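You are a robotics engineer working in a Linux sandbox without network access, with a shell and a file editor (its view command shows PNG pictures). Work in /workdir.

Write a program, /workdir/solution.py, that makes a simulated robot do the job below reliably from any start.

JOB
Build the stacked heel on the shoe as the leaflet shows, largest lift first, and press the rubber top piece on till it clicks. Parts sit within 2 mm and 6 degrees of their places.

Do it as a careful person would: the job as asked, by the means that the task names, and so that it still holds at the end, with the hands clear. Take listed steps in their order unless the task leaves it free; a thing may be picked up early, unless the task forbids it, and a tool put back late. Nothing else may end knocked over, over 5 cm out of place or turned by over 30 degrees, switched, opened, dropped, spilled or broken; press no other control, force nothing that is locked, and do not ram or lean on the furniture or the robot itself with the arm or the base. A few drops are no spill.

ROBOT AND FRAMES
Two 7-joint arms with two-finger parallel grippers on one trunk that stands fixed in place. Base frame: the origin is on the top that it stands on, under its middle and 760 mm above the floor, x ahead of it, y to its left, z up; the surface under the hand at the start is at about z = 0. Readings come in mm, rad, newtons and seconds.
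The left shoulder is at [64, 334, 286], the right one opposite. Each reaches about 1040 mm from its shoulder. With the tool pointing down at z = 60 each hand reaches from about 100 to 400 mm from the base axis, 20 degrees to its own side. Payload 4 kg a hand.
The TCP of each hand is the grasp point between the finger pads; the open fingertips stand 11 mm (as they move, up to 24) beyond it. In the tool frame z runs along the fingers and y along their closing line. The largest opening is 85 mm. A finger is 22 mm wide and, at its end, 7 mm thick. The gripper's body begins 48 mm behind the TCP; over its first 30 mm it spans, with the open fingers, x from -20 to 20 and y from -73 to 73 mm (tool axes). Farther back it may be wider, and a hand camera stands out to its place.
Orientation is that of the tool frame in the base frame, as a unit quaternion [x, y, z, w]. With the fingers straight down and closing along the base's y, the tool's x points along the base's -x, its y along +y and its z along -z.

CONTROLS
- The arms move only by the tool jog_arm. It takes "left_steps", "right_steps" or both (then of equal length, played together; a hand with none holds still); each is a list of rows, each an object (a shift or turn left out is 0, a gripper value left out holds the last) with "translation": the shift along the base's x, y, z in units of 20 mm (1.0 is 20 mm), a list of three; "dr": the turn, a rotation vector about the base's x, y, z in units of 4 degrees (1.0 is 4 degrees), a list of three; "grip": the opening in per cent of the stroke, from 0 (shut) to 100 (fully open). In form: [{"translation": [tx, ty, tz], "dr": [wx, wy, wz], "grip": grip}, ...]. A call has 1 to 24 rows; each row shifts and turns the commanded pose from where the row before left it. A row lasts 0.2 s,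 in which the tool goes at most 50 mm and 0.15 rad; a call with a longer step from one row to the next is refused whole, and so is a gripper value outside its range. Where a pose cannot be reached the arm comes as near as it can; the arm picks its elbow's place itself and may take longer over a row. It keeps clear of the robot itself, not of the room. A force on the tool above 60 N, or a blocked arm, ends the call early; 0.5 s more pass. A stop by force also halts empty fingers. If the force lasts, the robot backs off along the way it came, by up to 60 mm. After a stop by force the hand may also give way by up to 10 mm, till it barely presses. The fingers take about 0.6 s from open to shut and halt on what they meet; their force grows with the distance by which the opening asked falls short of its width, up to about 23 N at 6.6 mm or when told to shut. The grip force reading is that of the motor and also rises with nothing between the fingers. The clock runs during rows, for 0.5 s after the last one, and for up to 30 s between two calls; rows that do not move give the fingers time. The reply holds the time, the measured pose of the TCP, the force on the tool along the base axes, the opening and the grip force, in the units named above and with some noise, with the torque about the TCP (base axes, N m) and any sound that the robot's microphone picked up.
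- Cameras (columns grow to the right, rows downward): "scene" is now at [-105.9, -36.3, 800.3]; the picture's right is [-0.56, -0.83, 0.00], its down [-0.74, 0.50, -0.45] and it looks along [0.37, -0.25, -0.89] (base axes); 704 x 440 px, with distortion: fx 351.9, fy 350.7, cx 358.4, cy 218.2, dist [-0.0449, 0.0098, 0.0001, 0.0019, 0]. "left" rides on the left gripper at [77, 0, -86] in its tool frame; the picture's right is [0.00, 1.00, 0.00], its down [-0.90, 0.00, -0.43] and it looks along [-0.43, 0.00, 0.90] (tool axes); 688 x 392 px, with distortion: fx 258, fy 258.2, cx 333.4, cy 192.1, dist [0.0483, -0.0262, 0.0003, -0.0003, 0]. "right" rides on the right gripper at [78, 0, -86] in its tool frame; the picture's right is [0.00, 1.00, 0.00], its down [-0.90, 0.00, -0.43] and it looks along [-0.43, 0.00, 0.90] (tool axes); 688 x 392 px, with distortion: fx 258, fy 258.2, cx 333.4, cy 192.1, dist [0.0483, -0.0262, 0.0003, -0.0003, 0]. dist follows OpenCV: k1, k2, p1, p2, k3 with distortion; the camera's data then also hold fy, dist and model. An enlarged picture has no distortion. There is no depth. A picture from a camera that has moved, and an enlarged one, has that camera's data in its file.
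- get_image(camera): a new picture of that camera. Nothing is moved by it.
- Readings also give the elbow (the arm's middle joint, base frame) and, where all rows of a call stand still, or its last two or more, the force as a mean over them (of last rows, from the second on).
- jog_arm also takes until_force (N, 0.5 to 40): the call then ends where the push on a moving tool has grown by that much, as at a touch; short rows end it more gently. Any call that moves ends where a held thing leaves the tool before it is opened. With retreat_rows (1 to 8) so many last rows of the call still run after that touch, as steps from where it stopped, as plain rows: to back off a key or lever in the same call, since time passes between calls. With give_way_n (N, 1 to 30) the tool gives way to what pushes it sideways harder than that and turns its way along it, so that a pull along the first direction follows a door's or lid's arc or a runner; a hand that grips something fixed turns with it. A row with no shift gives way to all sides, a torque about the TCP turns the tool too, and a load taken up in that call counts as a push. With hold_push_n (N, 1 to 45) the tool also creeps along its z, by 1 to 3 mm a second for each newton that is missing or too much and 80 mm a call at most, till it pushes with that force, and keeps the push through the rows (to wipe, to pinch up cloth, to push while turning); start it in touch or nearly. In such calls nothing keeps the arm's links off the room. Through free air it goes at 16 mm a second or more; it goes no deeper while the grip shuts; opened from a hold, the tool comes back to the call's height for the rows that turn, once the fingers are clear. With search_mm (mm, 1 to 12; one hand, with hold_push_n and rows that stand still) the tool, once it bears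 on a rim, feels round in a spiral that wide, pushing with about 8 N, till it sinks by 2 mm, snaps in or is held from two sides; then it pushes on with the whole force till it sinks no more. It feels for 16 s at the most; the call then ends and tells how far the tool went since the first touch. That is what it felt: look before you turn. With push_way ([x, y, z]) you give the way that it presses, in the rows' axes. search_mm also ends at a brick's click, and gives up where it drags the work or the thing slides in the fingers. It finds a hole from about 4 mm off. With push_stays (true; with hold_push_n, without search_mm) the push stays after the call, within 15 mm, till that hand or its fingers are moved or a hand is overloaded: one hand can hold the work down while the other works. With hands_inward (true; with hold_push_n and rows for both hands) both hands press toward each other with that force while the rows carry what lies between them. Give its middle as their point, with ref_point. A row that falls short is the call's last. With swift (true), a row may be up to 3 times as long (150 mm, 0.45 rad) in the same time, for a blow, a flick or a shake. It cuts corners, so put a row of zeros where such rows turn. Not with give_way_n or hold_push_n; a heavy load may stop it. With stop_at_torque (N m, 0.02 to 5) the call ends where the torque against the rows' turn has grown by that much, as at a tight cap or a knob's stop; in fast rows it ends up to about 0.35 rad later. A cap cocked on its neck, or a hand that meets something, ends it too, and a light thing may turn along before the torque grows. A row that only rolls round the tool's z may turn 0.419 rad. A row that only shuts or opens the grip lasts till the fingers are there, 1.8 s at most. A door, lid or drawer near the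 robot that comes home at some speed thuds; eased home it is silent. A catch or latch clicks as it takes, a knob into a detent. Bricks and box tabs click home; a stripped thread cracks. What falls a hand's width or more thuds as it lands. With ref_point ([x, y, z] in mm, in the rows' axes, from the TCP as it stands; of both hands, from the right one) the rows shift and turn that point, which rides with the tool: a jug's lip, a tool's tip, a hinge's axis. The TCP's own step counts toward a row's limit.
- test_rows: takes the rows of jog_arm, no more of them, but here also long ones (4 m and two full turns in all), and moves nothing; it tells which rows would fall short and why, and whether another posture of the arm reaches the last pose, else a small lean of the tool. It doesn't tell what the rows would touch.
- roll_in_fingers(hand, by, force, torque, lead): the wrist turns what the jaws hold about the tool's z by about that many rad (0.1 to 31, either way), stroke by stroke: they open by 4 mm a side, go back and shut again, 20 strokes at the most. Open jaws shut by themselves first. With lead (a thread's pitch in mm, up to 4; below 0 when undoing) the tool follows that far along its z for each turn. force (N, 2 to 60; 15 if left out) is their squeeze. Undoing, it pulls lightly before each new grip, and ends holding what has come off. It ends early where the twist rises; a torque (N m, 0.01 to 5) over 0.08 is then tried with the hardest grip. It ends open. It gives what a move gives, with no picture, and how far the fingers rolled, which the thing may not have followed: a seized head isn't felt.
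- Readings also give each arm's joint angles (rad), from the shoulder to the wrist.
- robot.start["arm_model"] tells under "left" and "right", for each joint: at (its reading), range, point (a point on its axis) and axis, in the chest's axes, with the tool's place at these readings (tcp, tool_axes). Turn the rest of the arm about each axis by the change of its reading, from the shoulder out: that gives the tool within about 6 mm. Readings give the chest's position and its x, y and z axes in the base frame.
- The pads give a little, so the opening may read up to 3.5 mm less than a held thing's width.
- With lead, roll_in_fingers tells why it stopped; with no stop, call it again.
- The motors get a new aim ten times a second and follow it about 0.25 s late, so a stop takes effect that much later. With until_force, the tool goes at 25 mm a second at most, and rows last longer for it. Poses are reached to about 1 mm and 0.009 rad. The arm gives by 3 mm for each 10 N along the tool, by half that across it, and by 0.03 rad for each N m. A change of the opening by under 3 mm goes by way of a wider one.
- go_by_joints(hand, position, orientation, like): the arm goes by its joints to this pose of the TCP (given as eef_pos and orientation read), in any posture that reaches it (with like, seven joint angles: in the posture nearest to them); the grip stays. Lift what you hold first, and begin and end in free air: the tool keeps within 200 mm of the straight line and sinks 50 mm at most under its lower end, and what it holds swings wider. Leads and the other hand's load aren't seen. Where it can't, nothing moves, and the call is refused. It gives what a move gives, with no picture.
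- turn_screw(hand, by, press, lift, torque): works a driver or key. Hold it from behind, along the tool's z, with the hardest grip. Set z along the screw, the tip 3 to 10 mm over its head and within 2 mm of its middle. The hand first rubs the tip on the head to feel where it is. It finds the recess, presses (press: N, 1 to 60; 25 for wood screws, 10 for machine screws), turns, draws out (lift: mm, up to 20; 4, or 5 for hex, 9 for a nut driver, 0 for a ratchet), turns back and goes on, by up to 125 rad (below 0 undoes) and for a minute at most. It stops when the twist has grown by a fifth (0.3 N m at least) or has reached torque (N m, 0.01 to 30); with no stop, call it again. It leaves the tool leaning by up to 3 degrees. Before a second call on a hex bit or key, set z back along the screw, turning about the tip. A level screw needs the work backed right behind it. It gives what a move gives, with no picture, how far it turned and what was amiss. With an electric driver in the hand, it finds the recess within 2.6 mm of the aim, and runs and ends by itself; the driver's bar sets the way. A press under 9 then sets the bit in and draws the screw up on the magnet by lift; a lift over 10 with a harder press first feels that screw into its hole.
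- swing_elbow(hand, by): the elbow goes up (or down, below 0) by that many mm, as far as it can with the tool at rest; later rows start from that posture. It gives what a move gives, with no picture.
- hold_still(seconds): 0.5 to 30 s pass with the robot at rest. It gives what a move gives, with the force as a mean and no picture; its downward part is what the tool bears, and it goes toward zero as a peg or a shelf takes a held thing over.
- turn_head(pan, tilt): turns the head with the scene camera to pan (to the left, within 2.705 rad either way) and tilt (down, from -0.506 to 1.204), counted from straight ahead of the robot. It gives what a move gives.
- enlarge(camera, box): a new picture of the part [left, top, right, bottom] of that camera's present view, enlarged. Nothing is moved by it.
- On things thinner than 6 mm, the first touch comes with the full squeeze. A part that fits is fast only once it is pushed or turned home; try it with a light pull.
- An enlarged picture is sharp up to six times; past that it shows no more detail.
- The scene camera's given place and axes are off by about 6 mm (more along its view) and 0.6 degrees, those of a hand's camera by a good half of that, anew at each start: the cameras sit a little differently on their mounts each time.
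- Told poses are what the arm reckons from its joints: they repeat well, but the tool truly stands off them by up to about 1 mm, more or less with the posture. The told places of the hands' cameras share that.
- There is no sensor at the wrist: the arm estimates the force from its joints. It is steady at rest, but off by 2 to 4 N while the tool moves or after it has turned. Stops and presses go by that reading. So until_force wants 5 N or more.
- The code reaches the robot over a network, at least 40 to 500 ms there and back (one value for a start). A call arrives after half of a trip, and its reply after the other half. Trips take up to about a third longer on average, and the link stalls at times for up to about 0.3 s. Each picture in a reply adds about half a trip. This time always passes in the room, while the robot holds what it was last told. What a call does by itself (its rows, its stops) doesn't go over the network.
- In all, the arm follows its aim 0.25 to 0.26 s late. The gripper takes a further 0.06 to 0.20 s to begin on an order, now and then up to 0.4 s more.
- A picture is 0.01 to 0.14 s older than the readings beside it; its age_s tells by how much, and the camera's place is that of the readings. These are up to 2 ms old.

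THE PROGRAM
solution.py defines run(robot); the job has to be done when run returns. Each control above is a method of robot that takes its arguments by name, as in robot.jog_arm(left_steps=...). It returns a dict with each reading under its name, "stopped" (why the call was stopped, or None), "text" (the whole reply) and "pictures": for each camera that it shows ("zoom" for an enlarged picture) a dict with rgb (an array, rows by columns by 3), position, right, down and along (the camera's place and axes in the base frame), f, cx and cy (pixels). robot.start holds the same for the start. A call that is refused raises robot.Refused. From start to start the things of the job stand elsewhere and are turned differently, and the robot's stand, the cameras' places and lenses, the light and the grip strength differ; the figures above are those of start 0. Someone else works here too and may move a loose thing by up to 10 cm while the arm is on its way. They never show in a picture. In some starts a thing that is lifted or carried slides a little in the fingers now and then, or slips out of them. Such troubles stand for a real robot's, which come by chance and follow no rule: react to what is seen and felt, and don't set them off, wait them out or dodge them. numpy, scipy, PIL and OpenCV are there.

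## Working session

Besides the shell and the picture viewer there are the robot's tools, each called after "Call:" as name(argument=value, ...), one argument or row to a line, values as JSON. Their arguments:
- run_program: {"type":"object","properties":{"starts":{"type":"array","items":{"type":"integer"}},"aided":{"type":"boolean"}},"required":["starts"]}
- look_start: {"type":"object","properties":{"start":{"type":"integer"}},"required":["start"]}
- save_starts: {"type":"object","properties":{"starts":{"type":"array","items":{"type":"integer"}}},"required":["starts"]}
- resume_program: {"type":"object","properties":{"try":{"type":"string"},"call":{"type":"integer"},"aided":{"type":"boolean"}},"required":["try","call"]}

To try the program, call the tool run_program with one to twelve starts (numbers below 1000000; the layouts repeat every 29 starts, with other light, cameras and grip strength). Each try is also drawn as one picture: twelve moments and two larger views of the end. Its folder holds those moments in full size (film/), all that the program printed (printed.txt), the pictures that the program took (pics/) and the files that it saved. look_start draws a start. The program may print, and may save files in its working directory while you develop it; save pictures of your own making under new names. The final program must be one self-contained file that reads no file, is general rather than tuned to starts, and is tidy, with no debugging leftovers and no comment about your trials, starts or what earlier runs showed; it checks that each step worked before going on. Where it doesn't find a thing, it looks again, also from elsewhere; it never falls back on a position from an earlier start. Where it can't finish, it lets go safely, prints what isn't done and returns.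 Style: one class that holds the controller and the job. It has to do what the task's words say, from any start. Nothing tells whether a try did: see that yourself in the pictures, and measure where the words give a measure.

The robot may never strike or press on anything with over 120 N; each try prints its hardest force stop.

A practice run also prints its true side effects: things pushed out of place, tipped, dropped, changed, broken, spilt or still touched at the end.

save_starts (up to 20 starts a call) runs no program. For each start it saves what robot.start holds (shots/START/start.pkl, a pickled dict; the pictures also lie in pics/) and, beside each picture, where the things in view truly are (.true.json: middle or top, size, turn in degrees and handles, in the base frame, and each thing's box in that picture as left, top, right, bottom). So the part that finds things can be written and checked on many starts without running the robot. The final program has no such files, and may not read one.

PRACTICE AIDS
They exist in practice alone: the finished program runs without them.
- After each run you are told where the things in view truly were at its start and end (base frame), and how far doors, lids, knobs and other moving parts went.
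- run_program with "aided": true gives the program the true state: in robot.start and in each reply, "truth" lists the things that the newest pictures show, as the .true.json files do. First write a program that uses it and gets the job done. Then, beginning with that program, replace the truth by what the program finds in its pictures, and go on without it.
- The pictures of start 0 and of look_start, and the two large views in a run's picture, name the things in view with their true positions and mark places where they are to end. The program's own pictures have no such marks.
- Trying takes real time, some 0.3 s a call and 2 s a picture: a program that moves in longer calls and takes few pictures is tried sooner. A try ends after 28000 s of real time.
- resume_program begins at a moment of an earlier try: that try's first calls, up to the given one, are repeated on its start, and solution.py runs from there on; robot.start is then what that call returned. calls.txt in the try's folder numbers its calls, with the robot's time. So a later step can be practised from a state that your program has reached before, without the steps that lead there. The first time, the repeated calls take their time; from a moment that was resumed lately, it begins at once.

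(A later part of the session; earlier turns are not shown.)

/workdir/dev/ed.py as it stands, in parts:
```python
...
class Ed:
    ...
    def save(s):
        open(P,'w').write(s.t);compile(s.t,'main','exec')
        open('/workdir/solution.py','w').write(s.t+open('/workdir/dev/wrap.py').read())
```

Call:
run_program(
  starts=[568443,41557,687026,789139,316010,277494,501972,124375,631280,573320],
)

```text
start 568443: the program ran to its end; ended at 330 s after 205 calls; force stops 0; side effects: none; picture: runs/022_start568443/film.png
truly, at the start (base frame, mm): large brown heel lift middle [229.0, -242.0, 23.0], turned -70.0 degrees; large beige heel lift middle [152.0, -741.0, 23.0], turned -63.0 degrees; large red heel lift middle [200.0, -157.0, 23.0], turned -70.0 degrees; small brown heel lift middle [71.0, -580.0, 23.0], turned -63.0 degrees; small beige heel lift middle [264.0, -325.0, 23.0], turned -70.0 degrees; small red heel lift middle [114.0, -659.0, 23.0], turned -63.0 degrees; rubber top piece middle [322.0, -662.0, 24.0], turned -108.0 degrees; lift board middle [112.0, -660.0, 10.0], turned -63.0 degrees; leaflet middle [495.0, -210.0, 133.0], turned -99.0 degrees; top piece block middle [321.0, -662.0, 10.0], turned -108.0 degrees
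truly, at the end (base frame, mm): large brown heel lift middle [170.0, -480.0, 81.0], turned -90.0 degrees; large beige heel lift middle [171.0, -480.0, 87.0], turned -90.0 degrees; large red heel lift middle [172.0, -480.0, 93.0], turned -90.0 degrees; small brown heel lift middle [173.0, -480.0, 99.0], turned -89.0 degrees; small beige heel lift middle [174.0, -480.0, 105.0], turned -89.0 degrees; small red heel lift middle [175.0, -480.0, 111.0], turned -90.0 degrees; rubber top piece middle [176.0, -480.0, 118.0], turned -90.0 degrees; leaflet middle [469.0, 480.0, 133.0], turned -90.0 degrees; lift board middle [112.0, -660.0, 10.0], turned -63.0 degrees; top piece block middle [320.0, -662.0, 10.0], turned -108.0 degrees; lift board middle [232.0, -241.0, 10.0], turned -70.0 degrees; peg board middle [230.0, 270.0, 14.0], turned -90.0 degrees
The heel is built; the top piece clicked.

start 41557: the program ran to its end; ended at 344 s after 206 calls; force stops 0; side effects: none; picture: runs/022_start41557/film.png
truly, at the start (base frame, mm): large brown heel lift middle [146.0, -118.0, 23.0], turned -102.0 degrees; large beige heel lift middle [140.0, -604.0, 23.0], turned -115.0 degrees; large red heel lift middle [166.0, -30.0, 23.0], turned -102.0 degrees; small brown heel lift middle [217.0, -442.0, 23.0], turned -115.0 degrees; small beige heel lift middle [131.0, -206.0, 23.0], turned -102.0 degrees; small red heel lift middle [181.0, -524.0, 23.0], turned -115.0 degrees; rubber top piece middle [326.0, -499.0, 24.0], turned -87.0 degrees; leaflet middle [423.0, -57.0, 133.0], turned -98.0 degrees; lift board middle [179.0, -523.0, 10.0], turned -115.0 degrees
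truly, at the end (base frame, mm): large brown heel lift middle [220.0, -330.0, 81.0], turned -90.0 degrees; large beige heel lift middle [222.0, -330.0, 87.0], turned -90.0 degrees; large red heel lift middle [222.0, -330.0, 93.0], turned -90.0 degrees; small brown heel lift middle [223.0, -330.0, 99.0], turned -90.0 degrees; small beige heel lift middle [224.0, -330.0, 105.0], turned -90.0 degrees; small red heel lift middle [225.0, -330.0, 111.0], turned -88.0 degrees; rubber top piece middle [226.0, -330.0, 118.0], turned -90.0 degrees; top piece block middle [325.0, -498.0, 10.0], turned -87.0 degrees; lift board middle [179.0, -523.0, 10.0], turned -115.0 degrees; lift board middle [149.0, -118.0, 10.0], turned -102.0 degrees; felt pad middle [315.0, 385.0, 24.0], turned -90.0 degrees; thumb nut middle [280.0, 300.0, 8.0], turned -90.0 degrees; leaflet middle [423.0, -57.0, 133.0], turned -98.0 degrees; tension spring middle [245.0, 385.0, 33.0], turned -90.0 degrees; tension disc middle [315.0, 455.0, 24.0], turned -90.0 degrees; peg board middle [280.0, 420.0, 14.0], turned -90.0 degrees
The heel is built; the top piece clicked.

start 687026: the program ran to its end; ended at 316 s after 198 calls; force stops 0; side effects: none; picture: runs/022_start687026/film.png
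truly, at the start (base frame, mm): large brown heel lift middle [247.0, -90.0, 23.0], turned -92.0 degrees; large beige heel lift middle [113.0, -603.0, 23.0], turned -95.0 degrees; large red heel lift middle [252.0, 0.0, 23.0], turned -92.0 degrees; small brown heel lift middle [131.0, -424.0, 23.0], turned -95.0 degrees; small beige heel lift middle [247.0, -180.0, 23.0], turned -92.0 degrees; small red heel lift middle [125.0, -514.0, 23.0], turned -95.0 degrees; rubber top piece middle [386.0, -507.0, 24.0], turned -91.0 degrees; leaflet middle [527.0, -82.0, 133.0], turned -102.0 degrees; lift board middle [123.0, -514.0, 10.0], turned -95.0 degrees; lift board middle [249.0, -90.0, 10.0], turned -92.0 degrees
truly, at the end (base frame, mm): large brown heel lift middle [220.0, -330.0, 81.0], turned -91.0 degrees; large beige heel lift middle [221.0, -330.0, 87.0], turned -91.0 degrees; large red heel lift middle [222.0, -330.0, 93.0], turned -91.0 degrees; small brown heel lift middle [223.0, -330.0, 99.0], turned -91.0 degrees; small beige heel lift middle [224.0, -330.0, 105.0], turned -90.0 degrees; small red heel lift middle [225.0, -330.0, 111.0], turned -90.0 degrees; rubber top piece middle [226.0, -330.0, 118.0], turned -90.0 degrees; lift board middle [123.0, -514.0, 10.0], turned -95.0 degrees; felt pad middle [315.0, 385.0, 24.0], turned -90.0 degrees; top piece block middle [385.0, -507.0, 10.0], turned -91.0 degrees; lift board middle [249.0, -90.0, 10.0], turned -92.0 degrees; thumb nut middle [280.0, 300.0, 8.0], turned -90.0 degrees; tension spring middle [245.0, 385.0, 33.0], turned -90.0 degrees; tension disc middle [315.0, 455.0, 24.0], turned -90.0 degrees; peg board middle [280.0, 420.0, 14.0], turned -90.0 degrees
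The heel is built; the top piece clicked.

start 789139: the program ran to its end; ended at 381 s after 206 calls; force stops 0; side effects: none; picture: runs/022_start789139/film.png
truly, at the start (base frame, mm): large brown heel lift middle [199.0, -88.0, 23.0], turned -75.0 degrees; large beige heel lift middle [225.0, -619.0, 23.0], turned -89.0 degrees; large red heel lift middle [177.0, -1.0, 23.0], turned -75.0 degrees; small brown heel lift middle [224.0, -439.0, 23.0], turned -89.0 degrees; small beige heel lift middle [226.0, -174.0, 23.0], turned -75.0 degrees; small red heel lift middle [227.0, -529.0, 23.0], turned -89.0 degrees; rubber top piece middle [446.0, -514.0, 24.0], turned -95.0 degrees; leaflet middle [449.0, 12.0, 133.0], turned -93.0 degrees; top piece block middle [445.0, -513.0, 10.0], turned -95.0 degrees; lift board middle [225.0, -529.0, 10.0], turned -89.0 degrees; lift board middle [201.0, -88.0, 10.0], turned -75.0 degrees
truly, at the end (base frame, mm): large brown heel lift middle [220.0, -330.0, 81.0], turned -90.0 degrees; large beige heel lift middle [221.0, -330.0, 87.0], turned -90.0 degrees; large red heel lift middle [222.0, -330.0, 93.0], turned -90.0 degrees; small brown heel lift middle [223.0, -330.0, 99.0], turned -90.0 degrees; small beige heel lift middle [224.0, -330.0, 105.0], turned -90.0 degrees; small red heel lift middle [225.0, -330.0, 111.0], turned -90.0 degrees; rubber top piece middle [226.0, -330.0, 118.0], turned -90.0 degrees; lift board middle [225.0, -529.0, 10.0], turned -89.0 degrees; felt pad middle [315.0, 385.0, 24.0], turned -90.0 degrees; lift board middle [201.0, -88.0, 10.0], turned -75.0 degrees; leaflet middle [449.0, 12.0, 133.0], turned -93.0 degrees; thumb nut middle [280.0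, 300.0, 8.0], turned -90.0 degrees; tension spring middle [245.0, 385.0, 33.0], turned -90.0 degrees; tension disc middle [315.0, 455.0, 24.0], turned -90.0 degrees; top piece block middle [445.0, -513.0, 10.0], turned -95.0 degrees; peg board middle [280.0, 420.0, 14.0], turned -90.0 degrees
The heel is built; the top piece clicked.

start 316010: the program ran to its end; ended at 315 s after 195 calls; force stops 0; side effects: none; picture: runs/022_start316010/film.png
truly, at the start (base frame, mm): large brown heel lift middle [185.0, -211.0, 23.0], turned -107.0 degrees; large beige heel lift middle [170.0, -713.0, 23.0], turned -99.0 degrees; large red heel lift middle [213.0, -125.0, 23.0], turned -107.0 degrees; small brown heel lift middle [201.0, -535.0, 23.0], turned -99.0 degrees; small beige heel lift middle [163.0, -298.0, 23.0], turned -107.0 degrees; small red heel lift middle [188.0, -624.0, 23.0], turned -99.0 degrees; rubber top piece middle [313.0, -584.0, 24.0], turned -115.0 degrees; leaflet middle [445.0, -155.0, 133.0], turned -90.0 degrees; lift board middle [186.0, -624.0, 10.0], turned -99.0 degrees
truly, at the end (base frame, mm): large brown heel lift middle [220.0, -430.0, 81.0], turned -90.0 degrees; large beige heel lift middle [221.0, -430.0, 87.0], turned -90.0 degrees; large red heel lift middle [223.0, -430.0, 93.0], turned -90.0 degrees; small brown heel lift middle [223.0, -430.0, 99.0], turned -90.0 degrees; small beige heel lift middle [224.0, -430.0, 105.0], turned -90.0 degrees; small red heel lift middle [225.0, -430.0, 111.0], turned -90.0 degrees; rubber top piece middle [226.0, -430.0, 118.0], turned -90.0 degrees; top piece block middle [311.0, -585.0, 10.0], turned -115.0 degrees; lift board middle [186.0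, -624.0, 10.0], turned -99.0 degrees; felt pad middle [315.0, 285.0, 24.0], turned -90.0 degrees; lift board middle [188.0, -212.0, 10.0], turned -107.0 degrees; tension disc middle [315.0, 355.0, 24.0], turned -90.0 degrees; tension spring middle [245.0, 285.0, 33.0], turned -90.0 degrees; leaflet middle [519.0, 530.0, 133.0], turned -90.0 degrees; peg board middle [280.0, 320.0, 14.0], turned -90.0 degrees; tension disc middle [245.0, 355.0, 24.0], turned -90.0 degrees
The heel is built; the top piece clicked.

start 277494: the program ran to its end; ended at 351 s after 236 calls; force stops 0; side effects: none; picture: runs/022_start277494/film.png
truly, at the start (base frame, mm): large brown heel lift middle [206.0, -227.0, 23.0], turned -116.0 degrees; large beige heel lift middle [215.0, -730.0, 23.0], turned -71.0 degrees; large red heel lift middle [248.0, -147.0, 23.0], turned -116.0 degrees; small brown heel lift middle [158.0, -559.0, 23.0], turned -71.0 degrees; small beige heel lift middle [170.0, -310.0, 23.0], turned -116.0 degrees; small red heel lift middle [189.0, -644.0, 23.0], turned -71.0 degrees; rubber top piece middle [414.0, -666.0, 24.0], turned -80.0 degrees; lift board middle [187.0, -644.0, 10.0], turned -71.0 degrees; leaflet middle [553.0, -254.0, 133.0], turned -81.0 degrees
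truly, at the end (base frame, mm): large brown heel lift middle [220.0, -430.0, 81.0], turned -90.0 degrees; large beige heel lift middle [221.0, -430.0, 87.0], turned -89.0 degrees; large red heel lift middle [222.0, -430.0, 93.0], turned -90.0 degrees; small brown heel lift middle [223.0, -430.0, 99.0], turned -90.0 degrees; small beige heel lift middle [224.0, -430.0, 105.0], turned -90.0 degrees; small red heel lift middle [225.0, -430.0, 111.0], turned -90.0 degrees; rubber top piece middle [226.0, -430.0, 118.0], turned -90.0 degrees; lift board middle [209.0, -228.0, 10.0], turned -116.0 degrees; felt pad middle [315.0, 285.0, 24.0], turned -90.0 degrees; lift board middle [187.0, -644.0, 10.0], turned -71.0 degrees; tension disc middle [315.0, 355.0, 24.0], turned -90.0 degrees; tension spring middle [245.0, 285.0, 33.0], turned -90.0 degrees; leaflet middle [519.0, 530.0, 133.0], turned -90.0 degrees; peg board middle [280.0, 320.0, 14.0], turned -90.0 degrees; tension disc middle [245.0, 355.0, 24.0], turned -90.0 degrees; thumb nut middle [280.0, 200.0, 8.0], turned -90.0 degrees
The heel is built; the top piece clicked.

start 501972: the program ran to its end; ended at 372 s after 211 calls; force stops 0; side effects: none; picture: runs/022_start501972/film.png
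truly, at the start (base frame, mm): large brown heel lift middle [229.0, -65.0, 23.0], turned -93.0 degrees; large beige heel lift middle [114.0, -608.0, 23.0], turned -98.0 degrees; large red heel lift middle [236.0, 25.0, 23.0], turned -93.0 degrees; small brown heel lift middle [140.0, -430.0, 23.0], turned -98.0 degrees; small beige heel lift middle [229.0, -155.0, 23.0], turned -93.0 degrees; small red heel lift middle [130.0, -520.0, 23.0], turned -98.0 degrees; rubber top piece middle [269.0, -500.0, 24.0], turned -107.0 degrees; leaflet middle [434.0, -6.0, 133.0], turned -83.0 degrees; lift board middle [128.0, -519.0, 10.0], turned -98.0 degrees; lift board middle [232.0, -65.0, 10.0], turned -93.0 degrees
truly, at the end (base frame, mm): large brown heel lift middle [170.0, -330.0, 81.0], turned -90.0 degrees; large beige heel lift middle [172.0, -330.0, 87.0], turned -90.0 degrees; large red heel lift middle [172.0, -330.0, 93.0], turned -90.0 degrees; small brown heel lift middle [173.0, -330.0, 99.0], turned -90.0 degrees; small beige heel lift middle [174.0, -330.0, 105.0], turned -90.0 degrees; small red heel lift middle [175.0, -330.0, 111.0], turned -90.0 degrees; rubber top piece middle [176.0, -330.0, 118.0], turned -90.0 degrees; top piece block middle [269.0, -499.0, 10.0], turned -107.0 degrees; lift board middle [128.0, -519.0, 10.0], turned -98.0 degrees; lift board middle [232.0, -65.0, 10.0], turned -93.0 degrees; felt pad middle [265.0, 385.0, 24.0], turned -90.0 degrees; leaflet middle [434.0, -6.0, 133.0], turned -83.0 degrees; thumb nut middle [230.0, 300.0, 8.0], turned -90.0 degrees; tension disc middle [265.0, 455.0, 24.0], turned -90.0 degrees; tension spring middle [195.0, 385.0, 33.0], turned -90.0 degrees
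Trying again with the small brown lift: it is not seen on the pins.
The heel is built; the top piece clicked.

start 124375: the program ran to its end; ended at 463 s after 257 calls; force stops 0; side effects: none; picture: runs/022_start124375/film.png
truly, at the start (base frame, mm): large brown heel lift middle [205.0, -149.0, 23.0], turned -90.0 degrees; large beige heel lift middle [230.0, -668.0, 23.0], turned -84.0 degrees; large red heel lift middle [207.0, -59.0, 23.0], turned -90.0 degrees; small brown heel lift middle [214.0, -489.0, 23.0], turned -84.0 degrees; small beige heel lift middle [210.0, -239.0, 23.0], turned -90.0 degrees; small red heel lift middle [225.0, -578.0, 23.0], turned -84.0 degrees; rubber top piece middle [445.0, -582.0, 24.0], turned -81.0 degrees; top piece block middle [444.0, -582.0, 10.0], turned -81.0 degrees; leaflet middle [407.0, -27.0, 133.0], turned -91.0 degrees; lift board middle [223.0, -579.0, 10.0], turned -84.0 degrees
truly, at the end (base frame, mm): large brown heel lift middle [220.0, -380.0, 81.0], turned -90.0 degrees; large beige heel lift middle [221.0, -380.0, 87.0], turned -90.0 degrees; large red heel lift middle [222.0, -380.0, 93.0], turned -90.0 degrees; small brown heel lift middle [223.0, -380.0, 99.0], turned -90.0 degrees; small beige heel lift middle [224.0, -380.0, 105.0], turned -90.0 degrees; small red heel lift middle [225.0, -380.0, 111.0], turned -90.0 degrees; rubber top piece middle [226.0, -380.0, 118.0], turned -90.0 degrees; lift board middle [223.0, -579.0, 10.0], turned -84.0 degrees; felt pad middle [315.0, 335.0, 24.0], turned -90.0 degrees; lift board middle [208.0, -149.0, 10.0], turned -90.0 degrees; tension disc middle [315.0, 405.0, 24.0], turned -90.0 degrees; tension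 spring middle [245.0, 335.0, 33.0], turned -90.0 degrees; thumb nut middle [280.0, 250.0, 8.0], turned -90.0 degrees; peg board middle [280.0, 370.0, 14.0], turned -90.0 degrees; tension disc middle [245.0, 405.0, 24.0], turned -90.0 degrees; top piece block middle [442.0, -579.0, 10.0], turned -78.0 degrees
Trying again with the rubber top piece: it slipped out of the fingers.
Trying again with the rubber top piece: it slipped out of the fingers.
The heel is built; the top piece clicked.

start 631280: the program ran to its end; ended at 405 s after 192 calls; force stops 0; side effects: none; picture: runs/022_start631280/film.png
truly, at the start (base frame, mm): large brown heel lift middle [197.0, -100.0, 23.0], turned -74.0 degrees; large beige heel lift middle [200.0, -634.0, 23.0], turned -78.0 degrees; large red heel lift middle [174.0, -13.0, 23.0], turned -74.0 degrees; small brown heel lift middle [164.0, -458.0, 23.0], turned -78.0 degrees; small beige heel lift middle [225.0, -186.0, 23.0], turned -74.0 degrees; small red heel lift middle [185.0, -546.0, 23.0], turned -78.0 degrees; rubber top piece middle [470.0, -461.0, 24.0], turned -123.0 degrees; leaflet middle [481.0, -63.0, 133.0], turned -101.0 degrees; lift board middle [183.0, -546.0, 10.0], turned -78.0 degrees
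truly, at the end (base frame, mm): large brown heel lift middle [220.0, -330.0, 81.0], turned -90.0 degrees; large beige heel lift middle [222.0, -330.0, 87.0], turned -89.0 degrees; large red heel lift middle [222.0, -330.0, 93.0], turned -90.0 degrees; small brown heel lift middle [223.0, -330.0, 99.0], turned -90.0 degrees; small beige heel lift middle [224.0, -330.0, 105.0], turned -90.0 degrees; small red heel lift middle [225.0, -330.0, 111.0], turned -90.0 degrees; rubber top piece middle [226.0, -330.0, 118.0], turned -90.0 degrees; lift board middle [183.0, -546.0, 10.0], turned -78.0 degrees; lift board middle [200.0, -100.0, 10.0], turned -74.0 degrees; felt pad middle [315.0, 385.0, 24.0], turned -90.0 degrees; thumb nut middle [280.0, 300.0, 8.0], turned -90.0 degrees; tension spring middle [245.0, 385.0, 33.0], turned -90.0 degrees; tension disc middle [315.0, 455.0, 24.0], turned -90.0 degrees; top piece block middle [470.0, -460.0, 10.0], turned -123.0 degrees; peg board middle [280.0, 420.0, 14.0], turned -90.0 degrees; leaflet middle [481.0, -63.0, 133.0], turned -101.0 degrees
The heel is built; the top piece clicked.

start 573320: the program ran to its end; ended at 380 s after 193 calls; force stops 0; side effects: none; picture: runs/022_start573320/film.png
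truly, at the start (base frame, mm): large brown heel lift middle [202.0, -176.0, 23.0], turned -108.0 degrees; large beige heel lift middle [133.0, -616.0, 23.0], turned -71.0 degrees; large red heel lift middle [231.0, -91.0, 23.0], turned -108.0 degrees; small brown heel lift middle [77.0, -446.0, 23.0], turned -71.0 degrees; small beige heel lift middle [178.0, -263.0, 23.0], turned -108.0 degrees; small red heel lift middle [108.0, -530.0, 23.0], turned -71.0 degrees; rubber top piece middle [332.0, -612.0, 24.0], turned -127.0 degrees; leaflet middle [504.0, -211.0, 133.0], turned -95.0 degrees; lift board middle [106.0, -531.0, 10.0], turned -71.0 degrees; lift board middle [204.0, -177.0, 10.0], turned -108.0 degrees
truly, at the end (base frame, mm): large brown heel lift middle [170.0, -380.0, 81.0], turned -90.0 degrees; large beige heel lift middle [171.0, -380.0, 87.0], turned -91.0 degrees; large red heel lift middle [172.0, -380.0, 93.0], turned -91.0 degrees; small brown heel lift middle [173.0, -380.0, 99.0], turned -90.0 degrees; small beige heel lift middle [174.0, -380.0, 105.0], turned -89.0 degrees; small red heel lift middle [175.0, -380.0, 111.0], turned -89.0 degrees; rubber top piece middle [176.0, -380.0, 118.0], turned -90.0 degrees; lift board middle [106.0, -531.0, 10.0], turned -71.0 degrees; lift board middle [204.0, -177.0, 10.0], turned -108.0 degrees; felt pad middle [265.0, 335.0, 24.0], turned -90.0 degrees; tension disc middle [265.0, 405.0, 24.0], turned -90.0 degrees; top piece block middle [331.0, -612.0, 10.0], turned -127.0 degrees; tension spring middle [195.0, 335.0, 33.0], turned -90.0 degrees; thumb nut middle [230.0, 250.0, 8.0], turned -90.0 degrees; leaflet middle [469.0, 580.0, 133.0], turned -90.0 degrees; leaflet middle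 [504.0, -211.0, 133.0], turned -95.0 degrees
The heel is built; the top piece clicked.
```

```bash
cd /workdir; python - <<'EOF'
from PIL import Image, ImageDraw
import glob
fs=sorted(glob.glob('runs/022_start124375/pics/*_zoom.png'))[-20:]
g=sorted(glob.glob('runs/022_start501972/pics/*.png'))
k=[i for i,f in enumerate(g) if f.endswith('_right.png')][-1]
fs+=g[k-1:k+4]
M=Image.new('RGB',(1300,750))
for i,f in enumerate(fs):
    im=Image.open(f);im.thumbnail((258,148));ImageDraw.Draw(im).text((2,2),f.split('start')[1].replace('/pics/',' '),fill=(255,255,0));M.paste(im,(i%5*260,i//5*150))
M.save('dev/m2.png')
EOF
cmp solution.py dev/main.py && cmp solution.py runs/022_start573320/solution.py && echo same; grep -n -i -E "open\(|truth|pickle|debug|trial|TODO" solution.py; grep -n "print(" solution.py; wc -l solution.py
```

```text
same
500:        trials = np.linalg.solve(a.transpose(0, 2, 1) @ a + prior,
502:        trials[0] = 0
503:        hits = np.clip(np.rint(trials @ slope.T / step).astype(int) + count, 0, 2 * count)
504:        move = trials[merit[each, hits].sum(1).argmax()]
1239:                print(f"Trying again with the {part.name}: {reason}.")
1271:            print("The heel is built;", "the top piece clicked." if self.clicked else "no click was heard.")
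1273:            print(f"Not done: {', '.join(part.name for part in self.loose)} ({reason}).")
1278 solution.py
```

View /workdir/dev/m2.png

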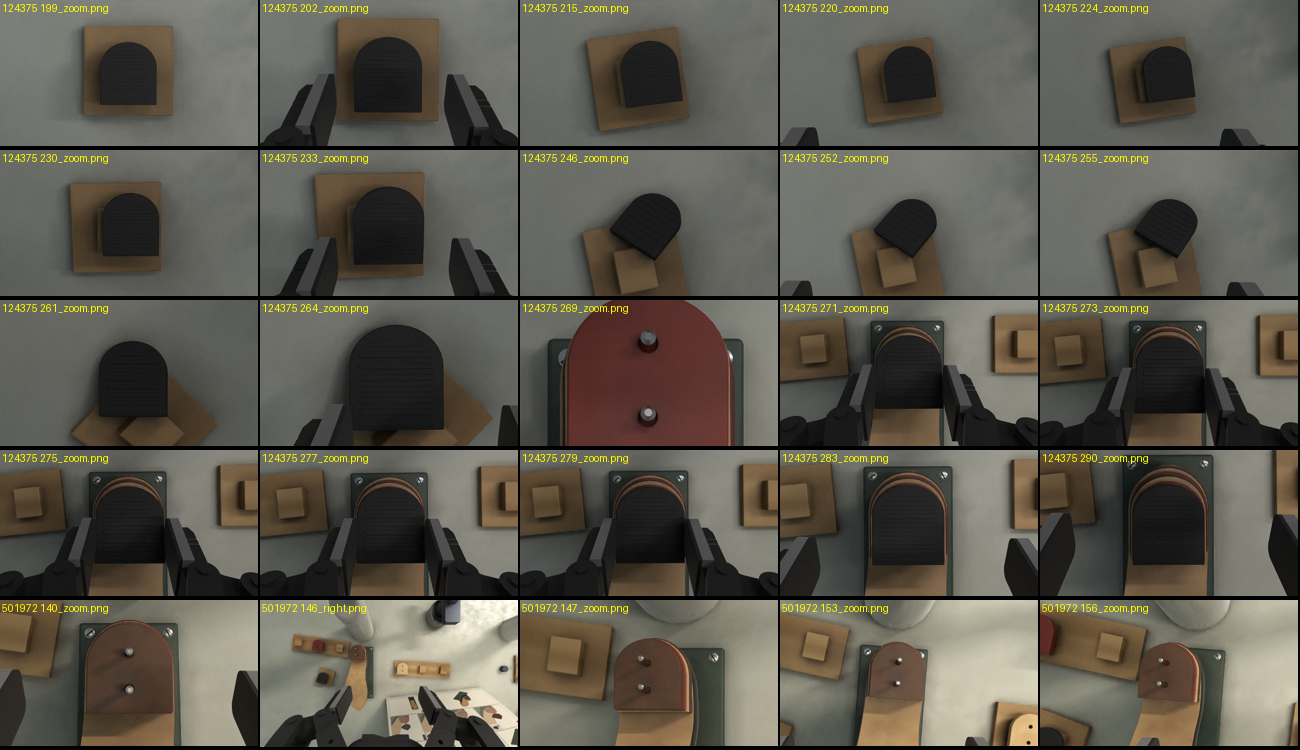

